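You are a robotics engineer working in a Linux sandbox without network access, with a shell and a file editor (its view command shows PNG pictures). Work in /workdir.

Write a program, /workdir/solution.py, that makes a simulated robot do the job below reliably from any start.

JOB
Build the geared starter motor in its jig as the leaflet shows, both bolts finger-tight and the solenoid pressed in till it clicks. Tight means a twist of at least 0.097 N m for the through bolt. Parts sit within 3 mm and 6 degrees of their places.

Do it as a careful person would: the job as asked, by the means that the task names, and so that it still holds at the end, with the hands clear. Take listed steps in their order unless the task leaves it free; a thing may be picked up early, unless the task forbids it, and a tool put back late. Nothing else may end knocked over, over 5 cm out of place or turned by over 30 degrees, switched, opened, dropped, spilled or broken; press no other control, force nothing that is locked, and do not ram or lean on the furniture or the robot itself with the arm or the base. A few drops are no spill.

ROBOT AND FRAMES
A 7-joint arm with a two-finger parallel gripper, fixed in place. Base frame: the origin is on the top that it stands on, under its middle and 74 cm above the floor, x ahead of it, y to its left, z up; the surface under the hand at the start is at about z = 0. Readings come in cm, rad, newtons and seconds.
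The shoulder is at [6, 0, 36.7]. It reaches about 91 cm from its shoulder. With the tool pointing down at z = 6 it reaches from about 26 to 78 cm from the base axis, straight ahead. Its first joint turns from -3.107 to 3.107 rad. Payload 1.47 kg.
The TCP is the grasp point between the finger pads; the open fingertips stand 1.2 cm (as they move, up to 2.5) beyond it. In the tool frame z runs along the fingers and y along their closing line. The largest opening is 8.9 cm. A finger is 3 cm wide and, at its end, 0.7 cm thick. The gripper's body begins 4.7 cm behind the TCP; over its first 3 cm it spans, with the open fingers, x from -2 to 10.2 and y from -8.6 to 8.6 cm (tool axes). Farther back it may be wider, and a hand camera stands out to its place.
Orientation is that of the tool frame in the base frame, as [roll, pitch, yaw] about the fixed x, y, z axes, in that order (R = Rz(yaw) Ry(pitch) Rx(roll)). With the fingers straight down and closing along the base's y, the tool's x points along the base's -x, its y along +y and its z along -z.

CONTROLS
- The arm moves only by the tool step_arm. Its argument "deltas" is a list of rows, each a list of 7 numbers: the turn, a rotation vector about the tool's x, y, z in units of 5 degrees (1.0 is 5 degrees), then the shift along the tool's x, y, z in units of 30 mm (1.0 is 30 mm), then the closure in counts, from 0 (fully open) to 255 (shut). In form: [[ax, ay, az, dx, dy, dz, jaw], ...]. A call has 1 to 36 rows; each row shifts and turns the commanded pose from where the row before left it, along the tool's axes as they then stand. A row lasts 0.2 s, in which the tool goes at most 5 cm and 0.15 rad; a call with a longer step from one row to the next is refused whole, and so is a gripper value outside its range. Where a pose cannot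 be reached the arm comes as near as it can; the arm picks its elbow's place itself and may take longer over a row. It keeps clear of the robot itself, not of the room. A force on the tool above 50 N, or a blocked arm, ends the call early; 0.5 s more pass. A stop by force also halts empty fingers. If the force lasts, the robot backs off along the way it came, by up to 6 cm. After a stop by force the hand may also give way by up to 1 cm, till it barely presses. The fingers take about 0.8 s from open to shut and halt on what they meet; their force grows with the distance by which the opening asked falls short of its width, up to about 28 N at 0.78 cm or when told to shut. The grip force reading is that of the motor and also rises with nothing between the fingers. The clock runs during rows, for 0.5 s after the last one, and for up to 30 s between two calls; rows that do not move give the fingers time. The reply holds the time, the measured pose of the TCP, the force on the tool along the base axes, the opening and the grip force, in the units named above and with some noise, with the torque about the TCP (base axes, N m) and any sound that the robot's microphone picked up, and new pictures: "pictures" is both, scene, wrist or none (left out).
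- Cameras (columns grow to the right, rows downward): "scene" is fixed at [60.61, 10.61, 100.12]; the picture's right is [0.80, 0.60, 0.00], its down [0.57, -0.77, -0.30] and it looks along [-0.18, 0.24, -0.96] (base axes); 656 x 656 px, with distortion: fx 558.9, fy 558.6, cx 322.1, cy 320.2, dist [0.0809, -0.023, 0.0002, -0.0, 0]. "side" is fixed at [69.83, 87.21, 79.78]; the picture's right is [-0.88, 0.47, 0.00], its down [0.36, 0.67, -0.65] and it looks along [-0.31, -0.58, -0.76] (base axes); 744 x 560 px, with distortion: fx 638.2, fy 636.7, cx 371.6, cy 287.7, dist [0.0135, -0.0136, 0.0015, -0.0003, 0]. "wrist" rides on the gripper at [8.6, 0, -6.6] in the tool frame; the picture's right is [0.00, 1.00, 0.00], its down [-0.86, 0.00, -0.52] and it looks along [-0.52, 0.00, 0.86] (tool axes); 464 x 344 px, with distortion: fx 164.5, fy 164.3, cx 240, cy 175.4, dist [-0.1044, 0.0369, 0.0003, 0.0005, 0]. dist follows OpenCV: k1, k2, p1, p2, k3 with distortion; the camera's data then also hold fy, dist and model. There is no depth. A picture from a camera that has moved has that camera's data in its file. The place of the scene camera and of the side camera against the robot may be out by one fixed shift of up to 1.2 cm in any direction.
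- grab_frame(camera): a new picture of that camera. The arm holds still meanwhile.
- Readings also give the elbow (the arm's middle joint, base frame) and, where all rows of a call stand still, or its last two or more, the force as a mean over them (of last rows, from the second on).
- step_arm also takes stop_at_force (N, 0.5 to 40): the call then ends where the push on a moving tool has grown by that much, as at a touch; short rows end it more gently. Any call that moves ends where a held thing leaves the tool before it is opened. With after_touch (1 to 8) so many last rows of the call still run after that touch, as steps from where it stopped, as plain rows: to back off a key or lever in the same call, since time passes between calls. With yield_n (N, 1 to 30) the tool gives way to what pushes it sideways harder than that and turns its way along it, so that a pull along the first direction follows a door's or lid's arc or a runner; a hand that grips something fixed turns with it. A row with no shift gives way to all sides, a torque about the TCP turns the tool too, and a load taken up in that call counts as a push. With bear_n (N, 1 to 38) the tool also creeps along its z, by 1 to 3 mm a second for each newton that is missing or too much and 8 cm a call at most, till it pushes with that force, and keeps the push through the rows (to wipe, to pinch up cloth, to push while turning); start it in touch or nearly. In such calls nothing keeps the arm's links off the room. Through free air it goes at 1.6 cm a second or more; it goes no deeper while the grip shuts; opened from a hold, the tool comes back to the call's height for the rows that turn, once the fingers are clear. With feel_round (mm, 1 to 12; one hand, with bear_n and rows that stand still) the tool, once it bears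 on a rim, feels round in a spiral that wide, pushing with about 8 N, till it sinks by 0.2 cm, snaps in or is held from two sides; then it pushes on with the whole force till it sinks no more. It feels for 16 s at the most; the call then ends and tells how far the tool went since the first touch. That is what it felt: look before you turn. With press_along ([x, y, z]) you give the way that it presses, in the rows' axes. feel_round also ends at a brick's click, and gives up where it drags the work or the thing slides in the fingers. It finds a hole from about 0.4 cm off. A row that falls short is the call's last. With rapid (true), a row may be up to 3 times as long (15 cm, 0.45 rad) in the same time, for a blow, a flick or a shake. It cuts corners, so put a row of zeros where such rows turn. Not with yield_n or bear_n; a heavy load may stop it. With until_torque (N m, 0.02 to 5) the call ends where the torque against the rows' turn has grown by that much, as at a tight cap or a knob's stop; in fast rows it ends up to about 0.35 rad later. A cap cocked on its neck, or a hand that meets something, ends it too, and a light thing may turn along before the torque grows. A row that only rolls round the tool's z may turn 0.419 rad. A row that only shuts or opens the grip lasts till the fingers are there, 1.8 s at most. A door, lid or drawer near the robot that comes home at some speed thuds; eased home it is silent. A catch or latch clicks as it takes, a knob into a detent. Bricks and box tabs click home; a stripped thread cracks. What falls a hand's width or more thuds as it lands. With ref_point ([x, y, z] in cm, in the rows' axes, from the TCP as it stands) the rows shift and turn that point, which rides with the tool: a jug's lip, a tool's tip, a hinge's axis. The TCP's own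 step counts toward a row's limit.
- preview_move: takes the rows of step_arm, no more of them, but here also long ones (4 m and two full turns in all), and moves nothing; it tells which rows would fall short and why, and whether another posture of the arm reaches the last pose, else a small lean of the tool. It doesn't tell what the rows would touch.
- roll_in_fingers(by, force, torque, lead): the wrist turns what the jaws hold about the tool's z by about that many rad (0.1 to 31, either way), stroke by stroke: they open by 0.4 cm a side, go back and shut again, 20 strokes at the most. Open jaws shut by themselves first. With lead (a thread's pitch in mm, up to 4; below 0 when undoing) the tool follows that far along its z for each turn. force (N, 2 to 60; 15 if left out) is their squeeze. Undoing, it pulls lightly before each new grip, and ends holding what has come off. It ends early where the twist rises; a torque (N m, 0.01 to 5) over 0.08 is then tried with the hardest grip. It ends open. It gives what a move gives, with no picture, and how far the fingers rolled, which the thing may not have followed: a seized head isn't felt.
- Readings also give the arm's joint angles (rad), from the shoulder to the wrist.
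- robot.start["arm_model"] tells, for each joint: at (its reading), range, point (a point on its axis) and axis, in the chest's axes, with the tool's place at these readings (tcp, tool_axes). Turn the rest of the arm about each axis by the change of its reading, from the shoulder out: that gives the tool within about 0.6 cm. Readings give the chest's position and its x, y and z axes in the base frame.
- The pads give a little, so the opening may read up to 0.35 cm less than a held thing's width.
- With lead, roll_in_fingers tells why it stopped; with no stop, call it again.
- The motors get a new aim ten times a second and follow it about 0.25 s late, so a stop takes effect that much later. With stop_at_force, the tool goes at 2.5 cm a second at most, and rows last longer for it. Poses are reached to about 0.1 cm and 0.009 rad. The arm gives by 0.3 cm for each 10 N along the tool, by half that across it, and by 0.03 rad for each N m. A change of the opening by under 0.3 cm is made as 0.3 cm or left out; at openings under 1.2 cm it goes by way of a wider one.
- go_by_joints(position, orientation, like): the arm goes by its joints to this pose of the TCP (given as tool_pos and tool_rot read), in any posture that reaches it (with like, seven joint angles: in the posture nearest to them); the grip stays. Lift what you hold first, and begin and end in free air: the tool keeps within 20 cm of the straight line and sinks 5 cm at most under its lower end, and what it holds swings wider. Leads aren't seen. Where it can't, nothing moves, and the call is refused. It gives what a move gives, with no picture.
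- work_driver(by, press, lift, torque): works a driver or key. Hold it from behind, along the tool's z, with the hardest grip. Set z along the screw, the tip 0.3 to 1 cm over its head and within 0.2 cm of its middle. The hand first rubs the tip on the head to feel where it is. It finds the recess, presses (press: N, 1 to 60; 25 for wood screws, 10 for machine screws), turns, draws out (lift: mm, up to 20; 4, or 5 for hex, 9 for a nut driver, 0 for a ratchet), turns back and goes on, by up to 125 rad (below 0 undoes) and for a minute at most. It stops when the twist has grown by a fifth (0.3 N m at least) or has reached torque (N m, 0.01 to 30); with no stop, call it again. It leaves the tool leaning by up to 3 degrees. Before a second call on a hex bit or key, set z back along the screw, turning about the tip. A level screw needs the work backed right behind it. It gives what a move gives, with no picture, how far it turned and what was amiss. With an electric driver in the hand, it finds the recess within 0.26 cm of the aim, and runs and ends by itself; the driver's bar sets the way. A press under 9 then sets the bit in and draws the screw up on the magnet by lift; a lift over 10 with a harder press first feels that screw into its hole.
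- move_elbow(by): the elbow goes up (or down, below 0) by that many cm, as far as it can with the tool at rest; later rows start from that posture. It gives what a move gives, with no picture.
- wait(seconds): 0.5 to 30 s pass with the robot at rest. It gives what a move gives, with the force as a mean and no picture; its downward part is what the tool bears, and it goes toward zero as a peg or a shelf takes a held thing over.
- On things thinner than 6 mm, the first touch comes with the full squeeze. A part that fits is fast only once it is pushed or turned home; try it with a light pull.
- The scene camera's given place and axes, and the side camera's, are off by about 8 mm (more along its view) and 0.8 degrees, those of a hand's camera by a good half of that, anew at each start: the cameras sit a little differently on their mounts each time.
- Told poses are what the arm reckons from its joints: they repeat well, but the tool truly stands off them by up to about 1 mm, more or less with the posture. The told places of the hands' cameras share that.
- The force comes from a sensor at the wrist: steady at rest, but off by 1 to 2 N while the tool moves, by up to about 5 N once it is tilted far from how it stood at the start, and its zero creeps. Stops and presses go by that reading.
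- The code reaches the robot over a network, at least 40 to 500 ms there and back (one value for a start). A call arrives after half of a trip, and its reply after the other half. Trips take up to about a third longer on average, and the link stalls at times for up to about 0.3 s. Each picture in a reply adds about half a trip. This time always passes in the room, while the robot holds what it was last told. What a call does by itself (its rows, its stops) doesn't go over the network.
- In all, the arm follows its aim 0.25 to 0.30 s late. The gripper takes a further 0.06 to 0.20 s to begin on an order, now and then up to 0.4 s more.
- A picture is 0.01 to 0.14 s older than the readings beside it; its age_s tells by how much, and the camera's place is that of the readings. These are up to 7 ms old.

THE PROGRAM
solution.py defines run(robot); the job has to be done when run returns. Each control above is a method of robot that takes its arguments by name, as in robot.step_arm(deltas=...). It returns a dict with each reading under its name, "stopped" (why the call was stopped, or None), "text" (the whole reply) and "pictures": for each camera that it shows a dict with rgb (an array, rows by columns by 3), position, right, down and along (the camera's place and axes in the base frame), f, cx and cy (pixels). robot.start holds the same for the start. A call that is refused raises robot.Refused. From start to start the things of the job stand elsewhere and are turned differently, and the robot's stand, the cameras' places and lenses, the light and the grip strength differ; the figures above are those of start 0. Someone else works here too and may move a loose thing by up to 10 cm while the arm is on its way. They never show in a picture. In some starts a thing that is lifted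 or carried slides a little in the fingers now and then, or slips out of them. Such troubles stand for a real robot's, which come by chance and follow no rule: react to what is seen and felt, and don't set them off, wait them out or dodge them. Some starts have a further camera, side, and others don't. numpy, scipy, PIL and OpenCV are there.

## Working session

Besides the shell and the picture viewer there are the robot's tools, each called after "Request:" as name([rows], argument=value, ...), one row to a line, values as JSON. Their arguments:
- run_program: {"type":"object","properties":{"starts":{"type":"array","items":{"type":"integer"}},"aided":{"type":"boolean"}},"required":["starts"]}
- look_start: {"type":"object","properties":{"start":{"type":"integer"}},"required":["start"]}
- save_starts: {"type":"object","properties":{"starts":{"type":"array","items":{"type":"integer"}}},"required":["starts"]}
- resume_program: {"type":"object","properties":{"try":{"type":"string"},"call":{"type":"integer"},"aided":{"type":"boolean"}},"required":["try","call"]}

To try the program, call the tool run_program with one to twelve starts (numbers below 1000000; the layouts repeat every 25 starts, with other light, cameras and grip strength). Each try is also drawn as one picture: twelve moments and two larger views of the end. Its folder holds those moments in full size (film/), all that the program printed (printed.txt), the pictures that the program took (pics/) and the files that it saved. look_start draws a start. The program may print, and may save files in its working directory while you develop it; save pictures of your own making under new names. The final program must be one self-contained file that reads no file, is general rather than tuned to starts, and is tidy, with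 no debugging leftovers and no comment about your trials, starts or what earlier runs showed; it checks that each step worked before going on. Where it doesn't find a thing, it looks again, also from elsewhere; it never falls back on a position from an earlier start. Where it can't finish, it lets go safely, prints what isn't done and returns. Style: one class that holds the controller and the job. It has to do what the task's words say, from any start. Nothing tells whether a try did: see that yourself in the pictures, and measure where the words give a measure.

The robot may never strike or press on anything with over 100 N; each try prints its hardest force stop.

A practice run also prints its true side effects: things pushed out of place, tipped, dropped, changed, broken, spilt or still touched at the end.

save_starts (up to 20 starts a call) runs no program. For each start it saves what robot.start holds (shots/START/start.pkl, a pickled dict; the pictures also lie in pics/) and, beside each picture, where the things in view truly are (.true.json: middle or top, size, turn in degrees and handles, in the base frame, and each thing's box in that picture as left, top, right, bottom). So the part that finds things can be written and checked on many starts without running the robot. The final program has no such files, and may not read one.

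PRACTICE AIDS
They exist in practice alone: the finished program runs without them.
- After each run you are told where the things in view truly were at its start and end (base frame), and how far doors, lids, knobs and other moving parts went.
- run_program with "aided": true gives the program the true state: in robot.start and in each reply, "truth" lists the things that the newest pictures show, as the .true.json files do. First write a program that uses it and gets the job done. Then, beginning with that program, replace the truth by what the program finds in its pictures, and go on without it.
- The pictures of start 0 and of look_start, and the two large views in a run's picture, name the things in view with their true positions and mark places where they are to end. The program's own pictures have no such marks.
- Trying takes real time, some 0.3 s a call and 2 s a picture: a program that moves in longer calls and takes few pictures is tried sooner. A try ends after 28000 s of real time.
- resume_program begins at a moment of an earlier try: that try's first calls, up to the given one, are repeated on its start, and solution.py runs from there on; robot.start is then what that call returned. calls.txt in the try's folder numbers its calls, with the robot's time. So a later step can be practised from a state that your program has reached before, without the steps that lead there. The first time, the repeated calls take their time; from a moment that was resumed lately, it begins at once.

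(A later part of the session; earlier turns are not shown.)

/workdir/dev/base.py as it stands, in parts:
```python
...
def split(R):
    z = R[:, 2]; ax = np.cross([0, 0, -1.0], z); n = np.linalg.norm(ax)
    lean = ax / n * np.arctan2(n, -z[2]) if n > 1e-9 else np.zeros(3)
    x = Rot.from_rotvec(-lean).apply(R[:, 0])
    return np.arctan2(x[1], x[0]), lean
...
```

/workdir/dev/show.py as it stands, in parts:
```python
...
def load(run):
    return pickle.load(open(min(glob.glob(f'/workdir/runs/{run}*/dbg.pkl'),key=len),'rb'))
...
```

Request:
run_program(starts=[122,123,124,125,126,127,128,129,130,131,132,133])

```text
start 122: the program ran to its end; ended at 1523 s after 438 calls; force stops 0; side effects: none; picture: runs/062_start122/film.png
truly, at the start (base frame, cm): drive shaft middle [40.2, 2.5, 3.5], turned 179.0 degrees; planet gear middle [71.5, -7.7, 0.5], turned -36.0 degrees; planet gear middle [61.4, -20.8, 0.5], turned 65.0 degrees; planet gear middle [51.6, -15.1, 0.5], turned 82.0 degrees; ring gear middle [61.4, 8.9, 1.2], turned -44.0 degrees; gear shield middle [78.0, -6.4, 0.7], turned -54.0 degrees; armature middle [30.9, 4.0, 7.6], turned 135.0 degrees; field casing middle [61.1, -34.7, 4.1], turned -136.0 degrees; brush plate middle [72.5, -16.7, 0.7], turned -173.0 degrees; end cover middle [71.7, -30.1, 1.6], turned 128.0 degrees; through bolt middle [30.9, 17.5, 6.3], turned 135.0 degrees; through bolt middle [26.4, 12.9, 6.3], turned 135.0 degrees; solenoid middle [41.9, 15.1, 7.9], turned 135.0 degrees
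truly, at the end (base frame, cm): field casing middle [46.8, -4.2, 10.1], turned -106.0 degrees; brush plate middle [46.7, -4.2, 14.8], turned 135.0 degrees; end cover middle [46.7, -4.3, 16.1], turned -46.0 degrees; through bolt middle [49.5, -7.1, 11.3], turned 30.0 degrees; through bolt middle [43.8, -1.4, 11.3], turned -10.0 degrees; solenoid middle [42.4, 6.9, 2.0], turned -70.0 degrees; leaflet middle [32.9, -22.0, 13.3], turned 139.0 degrees
Trying again, as the end cover has slipped.
Trying again, as the solenoid has slipped.
Trying again, as no solenoid was seen where the hand gets at it.
Trying again, as no solenoid was seen where the hand gets at it.
Trying again, as no solenoid was seen where the hand gets at it.
Trying again, as no solenoid was seen where the hand gets at it.
Trying again, as no solenoid was seen where the hand gets at it.
Trying again, as no solenoid was seen where the hand gets at it.
Trying again, as no solenoid was seen where the hand gets at it.
Stopped, as the solenoid could not be put in. Not done: the solenoid is not in its place; the solenoid is not pressed in.

start 123: the program ran to its end; ended at 925 s after 295 calls; force stops 0; side effects: none; picture: runs/062_start123/film.png
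truly, at the start (base frame, cm): drive shaft middle [42.3, -18.1, 3.5], turned 2.0 degrees; planet gear middle [15.6, -24.0, 0.5], turned -83.0 degrees; planet gear middle [42.5, -44.5, 0.5], turned -47.0 degrees; planet gear middle [16.1, -37.7, 0.5], turned 88.0 degrees; ring gear middle [39.7, -37.0, 1.2], turned -170.0 degrees; gear shield middle [45.3, -64.2, 0.7], turned -17.0 degrees; armature middle [19.7, -14.0, 7.6], turned 90.0 degrees; field casing middle [27.4, -44.0, 4.1], turned -173.0 degrees; brush plate middle [41.3, -51.7, 0.7], turned -154.0 degrees; end cover middle [32.3, -63.3, 1.6], turned -13.0 degrees; through bolt middle [29.2, -4.5, 6.3], turned 90.0 degrees; through bolt middle [22.8, -4.5, 6.3], turned 90.0 degrees; solenoid middle [35.3, -14.0, 7.9], turned 90.0 degrees; leaflet middle [-3.1, -40.5, 13.3], turned 98.0 degrees
truly, at the end (base frame, cm): drive shaft middle [25.0, -31.0, 4.5], turned -29.0 degrees; planet gear middle [25.7, -32.2, 7.5], turned 38.0 degrees; planet gear middle [23.7, -31.0, 7.5], turned 12.0 degrees; planet gear middle [25.7, -29.9, 7.5], turned -18.0 degrees; ring gear middle [25.1, -31.0, 7.2], turned 146.0 degrees; gear shield middle [25.1, -31.0, 8.8], turned -47.0 degrees; armature middle [25.0, -31.0, 11.9], turned 106.0 degrees; field casing middle [25.1, -31.1, 10.1], turned -174.0 degrees; brush plate middle [25.0, -31.0, 14.8], turned -180.0 degrees; end cover middle [25.0, -31.0, 16.1], turned 89.0 degrees; through bolt middle [25.0, -35.0, 11.3], turned -12.0 degrees; through bolt middle [25.0, -27.0, 11.3], turned 21.0 degrees; solenoid middle [30.6, -31.0, 8.5], turned 89.0 degrees; leaflet middle [-3.1, -40.5, 13.3], turned 98.0 degrees
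The starter motor is built.

start 124: the program ran to its end; ended at 1187 s after 385 calls; force stops 0; side effects: none; picture: runs/062_start124/film.png
truly, at the start (base frame, cm): drive shaft middle [59.1, 44.3, 3.5], turned 126.0 degrees; planet gear middle [52.2, 40.5, 0.5], turned -174.0 degrees; planet gear middle [71.0, 25.8, 0.5], turned -77.0 degrees; planet gear middle [65.3, 12.0, 0.5], turned -60.0 degrees; ring gear middle [26.8, 43.7, 1.2], turned 138.0 degrees; gear shield middle [75.5, 43.7, 0.7], turned -54.0 degrees; armature middle [29.0, 19.7, 7.6], turned -180.0 degrees; field casing middle [79.7, 12.9, 4.1], turned -49.0 degrees; brush plate middle [60.2, 29.3, 0.7], turned 165.0 degrees; end cover middle [81.8, 30.4, 1.6], turned 174.0 degrees; through bolt middle [19.5, 29.2, 6.3], turned -180.0 degrees; through bolt middle [19.5, 22.8, 6.3], turned -180.0 degrees; solenoid middle [29.0, 35.3, 7.9], turned -180.0 degrees; leaflet middle [42.9, -3.2, 13.3], turned 173.0 degrees
truly, at the end (base frame, cm): drive shaft middle [46.0, 25.0, 4.5], turned -179.0 degrees; planet gear middle [47.2, 25.8, 7.5], turned -42.0 degrees; planet gear middle [46.0, 23.7, 7.5], turned -2.0 degrees; planet gear middle [44.9, 25.7, 7.5], turned -106.0 degrees; ring gear middle [46.1, 25.0, 7.2], turned 109.0 degrees; gear shield middle [46.1, 25.0, 8.8], turned -53.0 degrees; armature middle [46.0, 25.0, 11.9], turned 165.0 degrees; field casing middle [46.1, 25.1, 10.1], turned -34.0 degrees; brush plate middle [46.0, 25.0, 14.8], turned -180.0 degrees; end cover middle [46.0, 25.0, 16.1], turned 180.0 degrees; through bolt middle [50.0, 25.0, 11.3], turned 85.0 degrees; through bolt middle [42.0, 25.0, 11.3], turned 155.0 degrees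; solenoid middle [46.0, 30.6, 8.5], turned 179.0 degrees; leaflet middle [42.9, -3.2, 13.3], turned 173.0 degrees
Trying again, as the planet gear 1 cannot be put in as it is held.
Trying again, as the fingers met something beside the ring gear.
Trying again, as the through bolt 1 did not come up.
The starter motor is built.

start 125: the program ran to its end; ended at 1341 s after 445 calls; force stops 0; side effects: none; picture: runs/062_start125/film.png
truly, at the start (base frame, cm): drive shaft middle [42.1, 65.5, 3.5], turned 52.0 degrees; planet gear middle [16.6, 31.4, 0.5], turned 155.0 degrees; planet gear middle [39.8, 17.5, 0.5], turned 145.0 degrees; planet gear middle [48.2, 8.9, 0.5], turned -81.0 degrees; ring gear middle [33.0, 19.2, 1.2], turned -32.0 degrees; gear shield middle [19.0, 12.4, 0.7], turned 176.0 degrees; armature middle [19.7, 51.0, 7.6], turned 90.0 degrees; field casing middle [20.1, 1.1, 4.1], turned 4.0 degrees; brush plate middle [42.2, 38.5, 0.7], turned -93.0 degrees; end cover middle [31.8, 8.4, 1.6], turned -151.0 degrees; through bolt middle [29.2, 60.5, 6.3], turned 90.0 degrees; through bolt middle [22.8, 60.5, 6.3], turned 90.0 degrees; solenoid middle [35.3, 51.0, 7.9], turned 90.0 degrees; leaflet middle [3.1, 44.1, 13.3], turned 89.0 degrees
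truly, at the end (base frame, cm): field casing middle [25.1, 34.1, 10.1], turned 64.0 degrees; brush plate middle [25.0, 34.1, 14.8], turned -90.0 degrees; end cover middle [25.0, 34.0, 16.1], turned -90.0 degrees; through bolt middle [25.0, 30.0, 11.3], turned 66.0 degrees; through bolt middle [25.0, 38.0, 11.3], turned -85.0 degrees; solenoid middle [30.6, 34.0, 8.5], turned 91.0 degrees; leaflet middle [3.0, 44.1, 13.3], turned 89.0 degrees
Trying again, as the gear shield has slipped.
Trying again, as the through bolt 1 did not come up.
Trying again, as the through bolt 1 has slipped.
Trying again, as the through bolt 1 does not sit in its place.
Trying again, as the through bolt 1 did not come up.
Trying again, as the through bolt 2 did not come up.
The starter motor is built.

start 126: the program ran to its end; ended at 965 s after 320 calls; force stops 0; side effects: none; picture: runs/062_start126/film.png
truly, at the start (base frame, cm): drive shaft middle [72.7, 19.2, 3.5], turned 82.0 degrees; planet gear middle [24.6, -16.9, 0.5], turned -15.0 degrees; planet gear middle [30.0, 7.2, 0.5], turned 167.0 degrees; planet gear middle [42.7, 21.4, 0.5], turned -125.0 degrees; ring gear middle [59.1, 1.4, 1.2], turned -130.0 degrees; gear shield middle [40.7, -23.7, 0.7], turned 142.0 degrees; armature middle [50.0, 22.1, 7.6], turned 45.0 degrees; field casing middle [30.3, -6.6, 4.1], turned -118.0 degrees; brush plate middle [50.7, -6.7, 0.7], turned 143.0 degrees; end cover middle [11.8, -17.8, 1.6], turned 10.0 degrees; through bolt middle [63.4, 22.1, 6.3], turned 45.0 degrees; through bolt middle [58.9, 26.7, 6.3], turned 45.0 degrees; solenoid middle [61.0, 11.1, 7.9], turned 45.0 degrees; leaflet middle [30.8, 31.1, 13.3], turned 37.0 degrees
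truly, at the end (base frame, cm): drive shaft middle [41.7, 6.4, 4.5], turned 166.0 degrees; planet gear middle [43.1, 6.8, 7.5], turned 31.0 degrees; planet gear middle [40.8, 7.3, 7.5], turned 123.0 degrees; planet gear middle [41.5, 5.1, 7.5], turned -124.0 degrees; ring gear middle [41.8, 6.4, 7.2], turned -56.0 degrees; gear shield middle [41.8, 6.4, 8.8], turned -174.0 degrees; armature middle [41.8, 6.4, 11.9], turned 28.0 degrees; field casing middle [41.9, 6.4, 10.1], turned -87.0 degrees; brush plate middle [41.8, 6.3, 14.8], turned -135.0 degrees; end cover middle [41.7, 6.4, 16.1], turned 45.0 degrees; through bolt middle [38.9, 3.5, 11.3], turned 95.0 degrees; through bolt middle [44.5, 9.2, 11.3], turned -4.0 degrees; solenoid middle [45.7, 2.4, 8.5], turned 45.0 degrees; leaflet middle [30.8, 31.1, 13.3], turned 37.0 degrees
Trying again, as the planet gear 3 is not between the fingers.
The starter motor is built.

start 127: the program ran to its end; ended at 1174 s after 360 calls; force stops 0; side effects: none; picture: runs/062_start127/film.png
truly, at the start (base frame, cm): drive shaft middle [65.1, 2.4, 3.5], turned 170.0 degrees; planet gear middle [55.3, 7.0, 0.5], turned 93.0 degrees; planet gear middle [40.4, -11.7, 0.5], turned 110.0 degrees; planet gear middle [40.6, 16.9, 0.5], turned 21.0 degrees; ring gear middle [30.7, -16.9, 1.2], turned -149.0 degrees; gear shield middle [35.4, -23.8, 0.7], turned 58.0 degrees; armature middle [50.0, 22.2, 7.6], turned 45.0 degrees; field casing middle [21.0, -8.3, 4.1], turned 131.0 degrees; brush plate middle [48.1, -8.8, 0.7], turned -76.0 degrees; end cover middle [11.8, -20.2, 1.6], turned -172.0 degrees; through bolt middle [63.4, 22.2, 6.3], turned 45.0 degrees; through bolt middle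 [58.9, 26.7, 6.3], turned 45.0 degrees; solenoid middle [61.0, 11.1, 7.9], turned 45.0 degrees; leaflet middle [31.1, 31.3, 13.3], turned 42.0 degrees
truly, at the end (base frame, cm): drive shaft middle [41.8, 6.4, 4.5], turned 164.0 degrees; planet gear middle [43.1, 6.7, 7.5], turned 77.0 degrees; planet gear middle [41.4, 5.1, 7.5], turned -160.0 degrees; planet gear middle [40.8, 7.3, 7.5], turned 21.0 degrees; ring gear middle [41.8, 6.4, 7.2], turned -90.0 degrees; gear shield middle [41.8, 6.4, 8.8], turned 102.0 degrees; armature middle [41.8, 6.4, 11.9], turned 29.0 degrees; field casing middle [41.8, 6.4, 10.1], turned 175.0 degrees; brush plate middle [41.8, 6.4, 14.9], turned 45.0 degrees; end cover middle [41.7, 6.4, 16.1], turned -135.0 degrees; through bolt middle [38.9, 3.6, 11.3], turned 92.0 degrees; through bolt middle [44.5, 9.2, 11.3], turned 70.0 degrees; solenoid middle [45.7, 2.4, 8.5], turned 44.0 degrees; leaflet middle [31.1, 31.3, 13.3], turned 42.0 degrees
The starter motor is built.

start 128: the program ran to its end; ended at 1045 s after 291 calls; force stops 0; side effects: none; picture: runs/062_start128/film.png
truly, at the start (base frame, cm): drive shaft middle [27.8, -25.8, 3.5], turned 162.0 degrees; planet gear middle [38.4, -62.6, 0.5], turned 106.0 degrees; planet gear middle [34.5, -30.0, 0.5], turned 118.0 degrees; planet gear middle [16.3, -25.5, 0.5], turned -30.0 degrees; ring gear middle [35.1, -40.4, 1.2], turned -29.0 degrees; gear shield middle [30.8, -68.4, 0.7], turned -100.0 degrees; armature middle [14.7, -19.0, 7.6], turned 90.0 degrees; field casing middle [11.2, -54.3, 4.1], turned -76.0 degrees; brush plate middle [34.5, -53.4, 0.7], turned -154.0 degrees; end cover middle [17.0, -70.1, 1.6], turned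 162.0 degrees; through bolt middle [24.2, -9.5, 6.3], turned 90.0 degrees; through bolt middle [17.8, -9.5, 6.3], turned 90.0 degrees; solenoid middle [30.3, -19.0, 7.9], turned 90.0 degrees; leaflet middle [-8.2, -44.9, 13.3], turned 99.0 degrees
truly, at the end (base frame, cm): drive shaft middle [20.0, -36.0, 4.5], turned -150.0 degrees; planet gear middle [20.7, -34.9, 7.5], turned 0.0 degrees; planet gear middle [18.6, -36.1, 7.5], turned -108.0 degrees; planet gear middle [20.7, -37.2, 7.5], turned -137.0 degrees; ring gear middle [20.0, -36.1, 7.2], turned -90.0 degrees; gear shield middle [20.1, -36.0, 8.8], turned -97.0 degrees; armature middle [20.0, -36.0, 11.9], turned 91.0 degrees; field casing middle [20.1, -36.1, 10.1], turned -62.0 degrees; brush plate middle [20.0, -36.0, 14.8], turned -180.0 degrees; end cover middle [20.0, -36.0, 16.1], turned -90.0 degrees; through bolt middle [20.0, -40.0, 11.3], turned -18.0 degrees; through bolt middle [20.0, -32.0, 11.3], turned 21.0 degrees; solenoid middle [25.6, -36.0, 8.5], turned 90.0 degrees; leaflet middle [-8.2, -44.9, 13.3], turned 99.0 degrees
The starter motor is built.

start 129: the program ran to its end; ended at 937 s after 317 calls; force stops 0; side effects: none; picture: runs/062_start129/film.png
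truly, at the start (base frame, cm): drive shaft middle [55.1, 1.4, 3.5], turned 134.0 degrees; planet gear middle [35.6, -6.2, 0.5], turned 166.0 degrees; planet gear middle [33.3, -21.9, 0.5], turned 122.0 degrees; planet gear middle [76.5, -12.1, 0.5], turned -51.0 degrees; ring gear middle [60.1, -11.4, 1.2], turned 71.0 degrees; gear shield middle [67.8, -16.6, 0.7], turned 84.0 degrees; armature middle [27.4, -6.6, 7.6], turned 135.0 degrees; field casing middle [50.5, -31.1, 4.1], turned 85.0 degrees; brush plate middle [67.4, -33.3, 0.7], turned -86.0 degrees; end cover middle [58.5, -45.4, 1.6], turned 56.0 degrees; through bolt middle [27.4, 6.9, 6.3], turned 135.0 degrees; through bolt middle [22.8, 2.3, 6.3], turned 135.0 degrees; solenoid middle [38.4, 4.4, 7.9], turned 135.0 degrees
truly, at the end (base frame, cm): drive shaft middle [43.2, -14.9, 4.5], turned -106.0 degrees; planet gear middle [42.8, -13.6, 7.5], turned -43.0 degrees; planet gear middle [44.5, -15.3, 7.5], turned 170.0 degrees; planet gear middle [42.2, -15.8, 7.5], turned -20.0 degrees; ring gear middle [43.2, -14.9, 7.2], turned 71.0 degrees; gear shield middle [43.2, -14.9, 8.8], turned 84.0 degrees; armature middle [43.2, -14.9, 11.9], turned 134.0 degrees; field casing middle [43.2, -14.9, 10.1], turned 102.0 degrees; brush plate middle [43.2, -14.9, 14.9], turned -135.0 degrees; end cover middle [43.1, -14.8, 16.1], turned 134.0 degrees; through bolt middle [46.0, -17.7, 11.3], turned 41.0 degrees; through bolt middle [40.3, -12.0, 11.3], turned 65.0 degrees; solenoid middle [47.1, -10.9, 8.5], turned 134.0 degrees; leaflet middle [27.2, -37.3, 13.3], turned 129.0 degrees
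Trying again, as the planet gear 1 did not come up.
The starter motor is built.

start 130: the program ran to its end; ended at 1034 s after 298 calls; force stops 0; side effects: none; picture: runs/062_start130/film.png
truly, at the start (base frame, cm): drive shaft middle [45.9, 57.2, 3.5], turned -163.0 degrees; planet gear middle [26.9, 17.2, 0.5], turned -77.0 degrees; planet gear middle [41.2, 35.9, 0.5], turned 27.0 degrees; planet gear middle [15.7, 36.5, 0.5], turned 154.0 degrees; ring gear middle [47.1, 21.6, 1.2], turned -1.0 degrees; gear shield middle [30.5, 1.0, 0.7], turned -29.0 degrees; armature middle [19.7, 51.0, 7.6], turned 90.0 degrees; field casing middle [19.5, 14.0, 4.1], turned -31.0 degrees; brush plate middle [38.2, 23.6, 0.7], turned 61.0 degrees; end cover middle [43.3, 9.5, 1.6], turned 24.0 degrees; through bolt middle [29.2, 60.5, 6.3], turned 90.0 degrees; through bolt middle [22.8, 60.5, 6.3], turned 90.0 degrees; solenoid middle [35.3, 51.0, 7.9], turned 90.0 degrees; leaflet middle [-0.5, 45.0, 13.3], turned 97.0 degrees
truly, at the end (base frame, cm): drive shaft middle [25.0, 34.0, 4.5], turned -150.0 degrees; planet gear middle [25.7, 35.2, 7.5], turned -47.0 degrees; planet gear middle [25.7, 32.9, 7.5], turned 119.0 degrees; planet gear middle [23.6, 34.0, 7.5], turned 168.0 degrees; ring gear middle [25.0, 34.0, 7.2], turned 29.0 degrees; gear shield middle [25.1, 34.0, 8.8], turned 38.0 degrees; armature middle [25.1, 34.0, 11.9], turned 73.0 degrees; field casing middle [25.0, 34.0, 10.1], turned 15.0 degrees; brush plate middle [25.1, 34.1, 14.8], turned -180.0 degrees; end cover middle [25.0, 34.0, 16.1], turned 89.0 degrees; through bolt middle [25.0, 30.0, 11.3], turned 126.0 degrees; through bolt middle [25.0,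 38.0, 11.3], turned 38.0 degrees; solenoid middle [30.6, 34.0, 8.5], turned 90.0 degrees; leaflet middle [-0.5, 45.0, 13.3], turned 97.0 degrees
The starter motor is built.

start 131: the program ran to its end; ended at 1036 s after 301 calls; force stops 0; side effects: none; picture: runs/062_start131/film.png
truly, at the start (base frame, cm): drive shaft middle [35.8, 13.5, 3.5], turned 81.0 degrees; planet gear middle [34.8, 4.6, 0.5], turned 90.0 degrees; planet gear middle [30.4, 1.4, 0.5], turned -142.0 degrees; planet gear middle [52.5, 38.2, 0.5], turned 66.0 degrees; ring gear middle [25.9, 11.3, 1.2], turned 34.0 degrees; gear shield middle [52.9, 13.7, 0.7], turned -42.0 degrees; armature middle [24.7, 46.0, 7.6], turned 90.0 degrees; field casing middle [19.5, 1.0, 4.1], turned 51.0 degrees; brush plate middle [48.1, 29.6, 0.7], turned 101.0 degrees; end cover middle [39.1, -5.7, 1.6], turned 179.0 degrees; through bolt middle [34.2, 55.5, 6.3], turned 90.0 degrees; through bolt middle [27.8, 55.5, 6.3], turned 90.0 degrees; solenoid middle [40.3, 46.0, 7.9], turned 90.0 degrees; leaflet middle [9.6, 39.6, 13.3], turned 95.0 degrees
truly, at the end (base frame, cm): drive shaft middle [30.0, 29.0, 4.5], turned -150.0 degrees; planet gear middle [30.7, 30.2, 7.5], turned 132.0 degrees; planet gear middle [30.7, 27.9, 7.5], turned -52.0 degrees; planet gear middle [28.6, 29.0, 7.5], turned 21.0 degrees; ring gear middle [30.0, 29.1, 7.2], turned 64.0 degrees; gear shield middle [30.0, 29.1, 8.8], turned -11.0 degrees; armature middle [30.0, 29.0, 11.9], turned 76.0 degrees; field casing middle [30.0, 29.1, 10.1], turned 96.0 degrees; brush plate middle [30.0, 29.1, 14.8], turned 180.0 degrees; end cover middle [30.0, 29.0, 16.1], turned -90.0 degrees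; through bolt middle [30.0, 25.0, 11.3], turned 127.0 degrees; through bolt middle [30.0, 33.0, 11.3], turned 41.0 degrees; solenoid middle [35.6, 29.0, 8.5], turned 91.0 degrees; leaflet middle [9.6, 39.6, 13.3], turned 95.0 degrees
The starter motor is built.

start 132: the program ran to its end; ended at 881 s after 294 calls; force stops 0; side effects: none; picture: runs/062_start132/film.png
truly, at the start (base frame, cm): drive shaft middle [39.0, -4.5, 3.5], turned 108.0 degrees; planet gear middle [60.0, -12.6, 0.5], turned 114.0 degrees; planet gear middle [76.6, -17.5, 0.5], turned 141.0 degrees; planet gear middle [57.2, -18.0, 0.5], turned 8.0 degrees; ring gear middle [50.2, 4.7, 1.2], turned -94.0 degrees; gear shield middle [55.0, -6.9, 0.7], turned 88.0 degrees; armature middle [27.4, -6.6, 7.6], turned 135.0 degrees; field casing middle [51.9, -37.1, 4.1], turned 16.0 degrees; brush plate middle [68.5, -16.2, 0.7], turned 70.0 degrees; end cover middle [69.4, -31.0, 1.6], turned 125.0 degrees; through bolt middle [27.4, 6.9, 6.3], turned 135.0 degrees; through bolt middle [22.8, 2.3, 6.3], turned 135.0 degrees; solenoid middle [38.4, 4.4, 7.9], turned 135.0 degrees; leaflet middle [32.4, -41.5, 13.3], turned 134.0 degrees
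truly, at the end (base frame, cm): drive shaft middle [43.2, -14.9, 4.5], turned 136.0 degrees; planet gear middle [42.3, -15.8, 7.5], turned 144.0 degrees; planet gear middle [44.5, -15.2, 7.5], turned 141.0 degrees; planet gear middle [42.8, -13.6, 7.5], turned -97.0 degrees; ring gear middle [43.2, -14.9, 7.2], turned -109.0 degrees; gear shield middle [43.2, -14.8, 8.8], turned 28.0 degrees; armature middle [43.2, -14.8, 11.9], turned 134.0 degrees; field casing middle [43.2, -14.9, 10.1], turned 30.0 degrees; brush plate middle [43.2, -14.9, 14.9], turned 43.0 degrees; end cover middle [43.1, -14.9, 16.1], turned 134.0 degrees; through bolt middle [46.0, -17.7, 11.3], turned 35.0 degrees; through bolt middle [40.3, -12.0, 11.3], turned 81.0 degrees; solenoid middle [47.1, -10.9, 8.5], turned 135.0 degrees; leaflet middle [32.4, -41.5, 13.3], turned 134.0 degrees
The starter motor is built.

start 133: the program ran to its end; ended at 1406 s after 416 calls; force stops 0; side effects: none; picture: runs/062_start133/film.png
truly, at the start (base frame, cm): drive shaft middle [31.8, 34.8, 3.5], turned 168.0 degrees; planet gear middle [68.7, 27.3, 0.5], turned 107.0 degrees; planet gear middle [73.6, 29.9, 0.5], turned -32.0 degrees; planet gear middle [67.1, 15.8, 0.5], turned -165.0 degrees; ring gear middle [34.7, 48.0, 1.2], turned -113.0 degrees; gear shield middle [43.8, 52.5, 0.7], turned 24.0 degrees; armature middle [24.0, 24.7, 7.6], turned 180.0 degrees; field casing middle [71.1, 49.6, 4.1], turned 45.0 degrees; brush plate middle [52.2, 23.6, 0.7], turned -109.0 degrees; end cover middle [59.0, 40.9, 1.6], turned -141.0 degrees; through bolt middle [14.5, 34.2, 6.3], turned -180.0 degrees; through bolt middle [14.5, 27.8, 6.3], turned -180.0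 degrees; solenoid middle [24.0, 40.3, 7.9], turned -180.0 degrees; leaflet middle [37.5, 0.8, 13.3], turned -168.0 degrees
truly, at the end (base frame, cm): field casing middle [41.1, 30.1, 10.1], turned 46.0 degrees; brush plate middle [41.1, 30.0, 14.8], turned -90.0 degrees; end cover middle [41.0, 30.0, 16.1], turned 180.0 degrees; through bolt middle [45.0, 30.0, 11.3], turned 80.0 degrees; through bolt middle [37.0, 30.0, 11.3], turned 95.0 degrees; solenoid middle [41.0, 35.6, 8.5], turned 0.0 degrees; leaflet middle [37.5, 0.8, 13.3], turned -168.0 degrees
Trying again, as the solenoid has slipped.
Trying again, as no solenoid was seen where the hand gets at it.
Trying again, as no solenoid was seen where the hand gets at it.
Trying again, as no solenoid was seen where the hand gets at it.
The starter motor is built.
```

```bash
cd /workdir; cp -r src src_062; python3 - <<'E'
import json,glob,cv2,numpy as np
fs=[f for f in sorted(glob.glob('/workdir/runs/062_start122/pics/*_wrist.png'))]
out=[]
for f in fs:
    n=f.split('/')[-1][:3]
    if int(n)>345: out.append(n+str([round(x) for x in json.load(open(f[:-4]+'.json'))['position']]).replace(' ',''))
print(' '.join(out))
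ims=[cv2.putText(cv2.imread(f),f[-13:-10],(5,20),0,.6,(0,255,255),2) for f in fs[-3:]]
cv2.imwrite('dev/a.png',np.hstack(ims))
E
sed -n 305,438p runs/062_start122/calls.txt | awk '{printf "%.0f%s ", $2-p,($4=="step_arm"?"":substr($4,1,1)); p=$2}'
```

```text
351[46,7,28] 353[59,0,28] 355[46,-8,28] 362[36,13,21] 365[45,7,25] 368[39,-2,24] 380[31,11,17] 382[45,6,20] 385[42,-2,22] 397[37,14,19] 399[51,9,25] 402[36,-2,17] 415[37,14,19] 419[43,8,21] 422[37,-1,17] 434[31,11,17] 436[45,6,20] 459[33,13,17] 462[51,9,25] 466[36,-2,17] 477[38,15,19] 480[57,12,16] 484[38,0,17]
954 5 1 23 0g 3g 6 3 1 3 3 1 3 3 1 32 3 3 6 1 3 2 2 2 5 1 5 1 3 3 1 32 3 3 6 2 3 2 2 2 4 1 5 1 3 3 1 32 3 3 6 2 1 2 2 2 4 3 1 3 4 2m 1 3 3 1 32 3 3 6 2 3 1 3 2 5 1 5 1 3 1m 1 1 1m 1 1 1m 16 2m 6g 32 5 6 2 3 2 2 2 4 4 1 3 3 1 3 3 1 32 4 4 5 1 3 1 2 2 3 1 3 3 1 3 3 1 32 3 6 1 3 1 2 2 1 3 
```

View /workdir/dev/a.png

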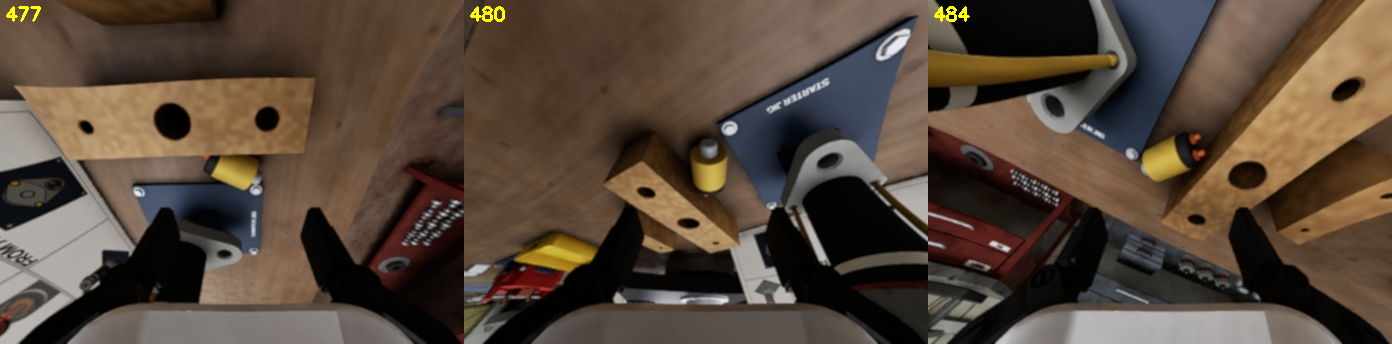

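```bash
cd /workdir && cmp solution.py dev/solution_062.py && echo same && wc -l solution.py && grep -n "open(\|pickle\|truth\|imwrite\|\.save(\|^import\|^from\|^class \|^def " solution.py | head -80
```

```text
same
2175 solution.py
7:import itertools
8:import re
9:from collections import Counter, namedtuple
10:from contextlib import suppress
11:from functools import lru_cache
13:import cv2
14:import numpy as np
15:from scipy.spatial.transform import Rotation
22:def wrap(angle, period=2 * np.pi):
26:def shift(x=0.0, y=0.0, z=0.0):
32:def turn(x=0.0, y=0.0, z=0.0):
38:def turn_about(point, vector):
42:def inverse(pose):
46:def apply(pose, points):
50:def unit(vectors):
54:def heading(angles):
58:def swing(a, b):
64:def spin_of(pose):
68:def between(a, b, share):
72:def yaw_of(pose):
76:def tilt_of(pose):
80:def apart(a, b):
98:def prism(circles, low, high, colour, holes=(), wall=None):
112:def disc(radius, low, high, colour, bore=0.0, chamfer=0.0, at=(0, 0), wall=None):
117:def box(x0, x1, y0, y1, low, high, colour, holes=()):
121:def hull_angles(circles):
129:def outline(circles, height):
151:def model(*prisms):
161:def height_of(shape):
165:def middle_of(thing):
226:def fingertip(opening):
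231:def hand_prisms(opening):
243:def hand_model(opening):
257:def clearance(points, things, limit=3.0):
269:def points_of(things, stride=1):
273:def room_round(movers, things, limit):
280:def cast(things, origin, rays, grow=0.0):
317:def colour_maps(image):
337:def make_view(picture, gains=1.0, mount=np.eye(4), hand=()):
348:def project(view, points):
361:def in_picture(view, pixels, margin=3):
366:def sample(image, pixels, method=cv2.INTER_LINEAR):
371:def white_balance(view, jig):
378:def colour_scores(view, shape, poses, radius, others):
422:def colour_search(view, shape, poses, radius, others=(), count=1):
436:def colour_locate(views, shape, poses, radius, others):
454:def angle_step(shape):
459:def stances(shape, middle, tilts, spins=(0.0,)):
469:def traces(view, shape, centres, known, supports, earlier=None):
491:def share_in_view(view, thing, others):
498:def visible_edges(view, thing, others):
539:def edge_strength(difference, polarity):
544:def edge_scan(view, thing, others, moves):
555:def match_edges(view, thing, others, span):
576:def misfit(view, match, move, bloom):
582:def robust_solve(residuals, x, sigmas, scale):
597:def fit_pose(views, thing, others, sigmas, spans=(3, 2, 1.5, 1.5), frame=None):
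622:def scan_level(view, thing, others, radius):
629:def scan_yaw(view, thing, others, period):
643:def scan_shank(views, pose, others):
659:def find_any_way_up(views, shape, period, point, guesses, others):
714:def calibrate(views, jig, others):
753:def azimuth(point):
757:def radius_of(point):
761:def jaw_for(opening):
765:def pointing_down(point, yaw, lean=0.0):
770:def polar(tool):
778:def from_polar(values):
783:def wrist_of(tool):
788:def forearm_of(tool):
797:def roll_of(tool):
803:def reachable(tool):
807:def roll_cost(tool):
812:def raised(pose, by):
816:def ways_out(tool):
821:def room_over_bench(hand, tool):
827:def room_for(hand, tool, things, limit):
909:def period_of(part):
915:def lie_of(part, pose):
921:def through_cover(part, seat, pose):
nudge written (plan_nudge, sweeping_poses); test dev/t_nudge.py on dev/mc.pkl
offline: 31/49 no-plan poses solved by nudge; next: resume 046_start91 / 046_start87 with dev/x_n.py
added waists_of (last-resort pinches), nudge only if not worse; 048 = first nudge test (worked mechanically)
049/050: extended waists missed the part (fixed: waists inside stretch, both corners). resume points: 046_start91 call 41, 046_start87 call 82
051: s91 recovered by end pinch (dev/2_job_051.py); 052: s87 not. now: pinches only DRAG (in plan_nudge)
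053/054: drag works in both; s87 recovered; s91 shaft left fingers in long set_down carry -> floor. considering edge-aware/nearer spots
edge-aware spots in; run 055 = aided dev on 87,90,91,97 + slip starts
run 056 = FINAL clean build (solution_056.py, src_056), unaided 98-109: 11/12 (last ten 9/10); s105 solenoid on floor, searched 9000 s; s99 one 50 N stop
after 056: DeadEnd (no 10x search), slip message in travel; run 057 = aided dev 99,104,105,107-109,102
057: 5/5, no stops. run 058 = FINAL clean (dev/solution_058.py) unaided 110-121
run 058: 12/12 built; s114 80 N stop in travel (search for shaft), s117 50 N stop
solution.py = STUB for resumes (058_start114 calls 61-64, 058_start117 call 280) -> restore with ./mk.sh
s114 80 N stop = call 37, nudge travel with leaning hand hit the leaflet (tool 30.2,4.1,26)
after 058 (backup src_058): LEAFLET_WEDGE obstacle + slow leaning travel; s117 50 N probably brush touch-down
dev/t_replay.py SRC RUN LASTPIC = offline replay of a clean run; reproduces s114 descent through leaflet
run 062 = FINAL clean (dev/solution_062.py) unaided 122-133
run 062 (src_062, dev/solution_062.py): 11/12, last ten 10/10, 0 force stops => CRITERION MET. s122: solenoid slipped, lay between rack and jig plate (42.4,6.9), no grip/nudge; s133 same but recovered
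```

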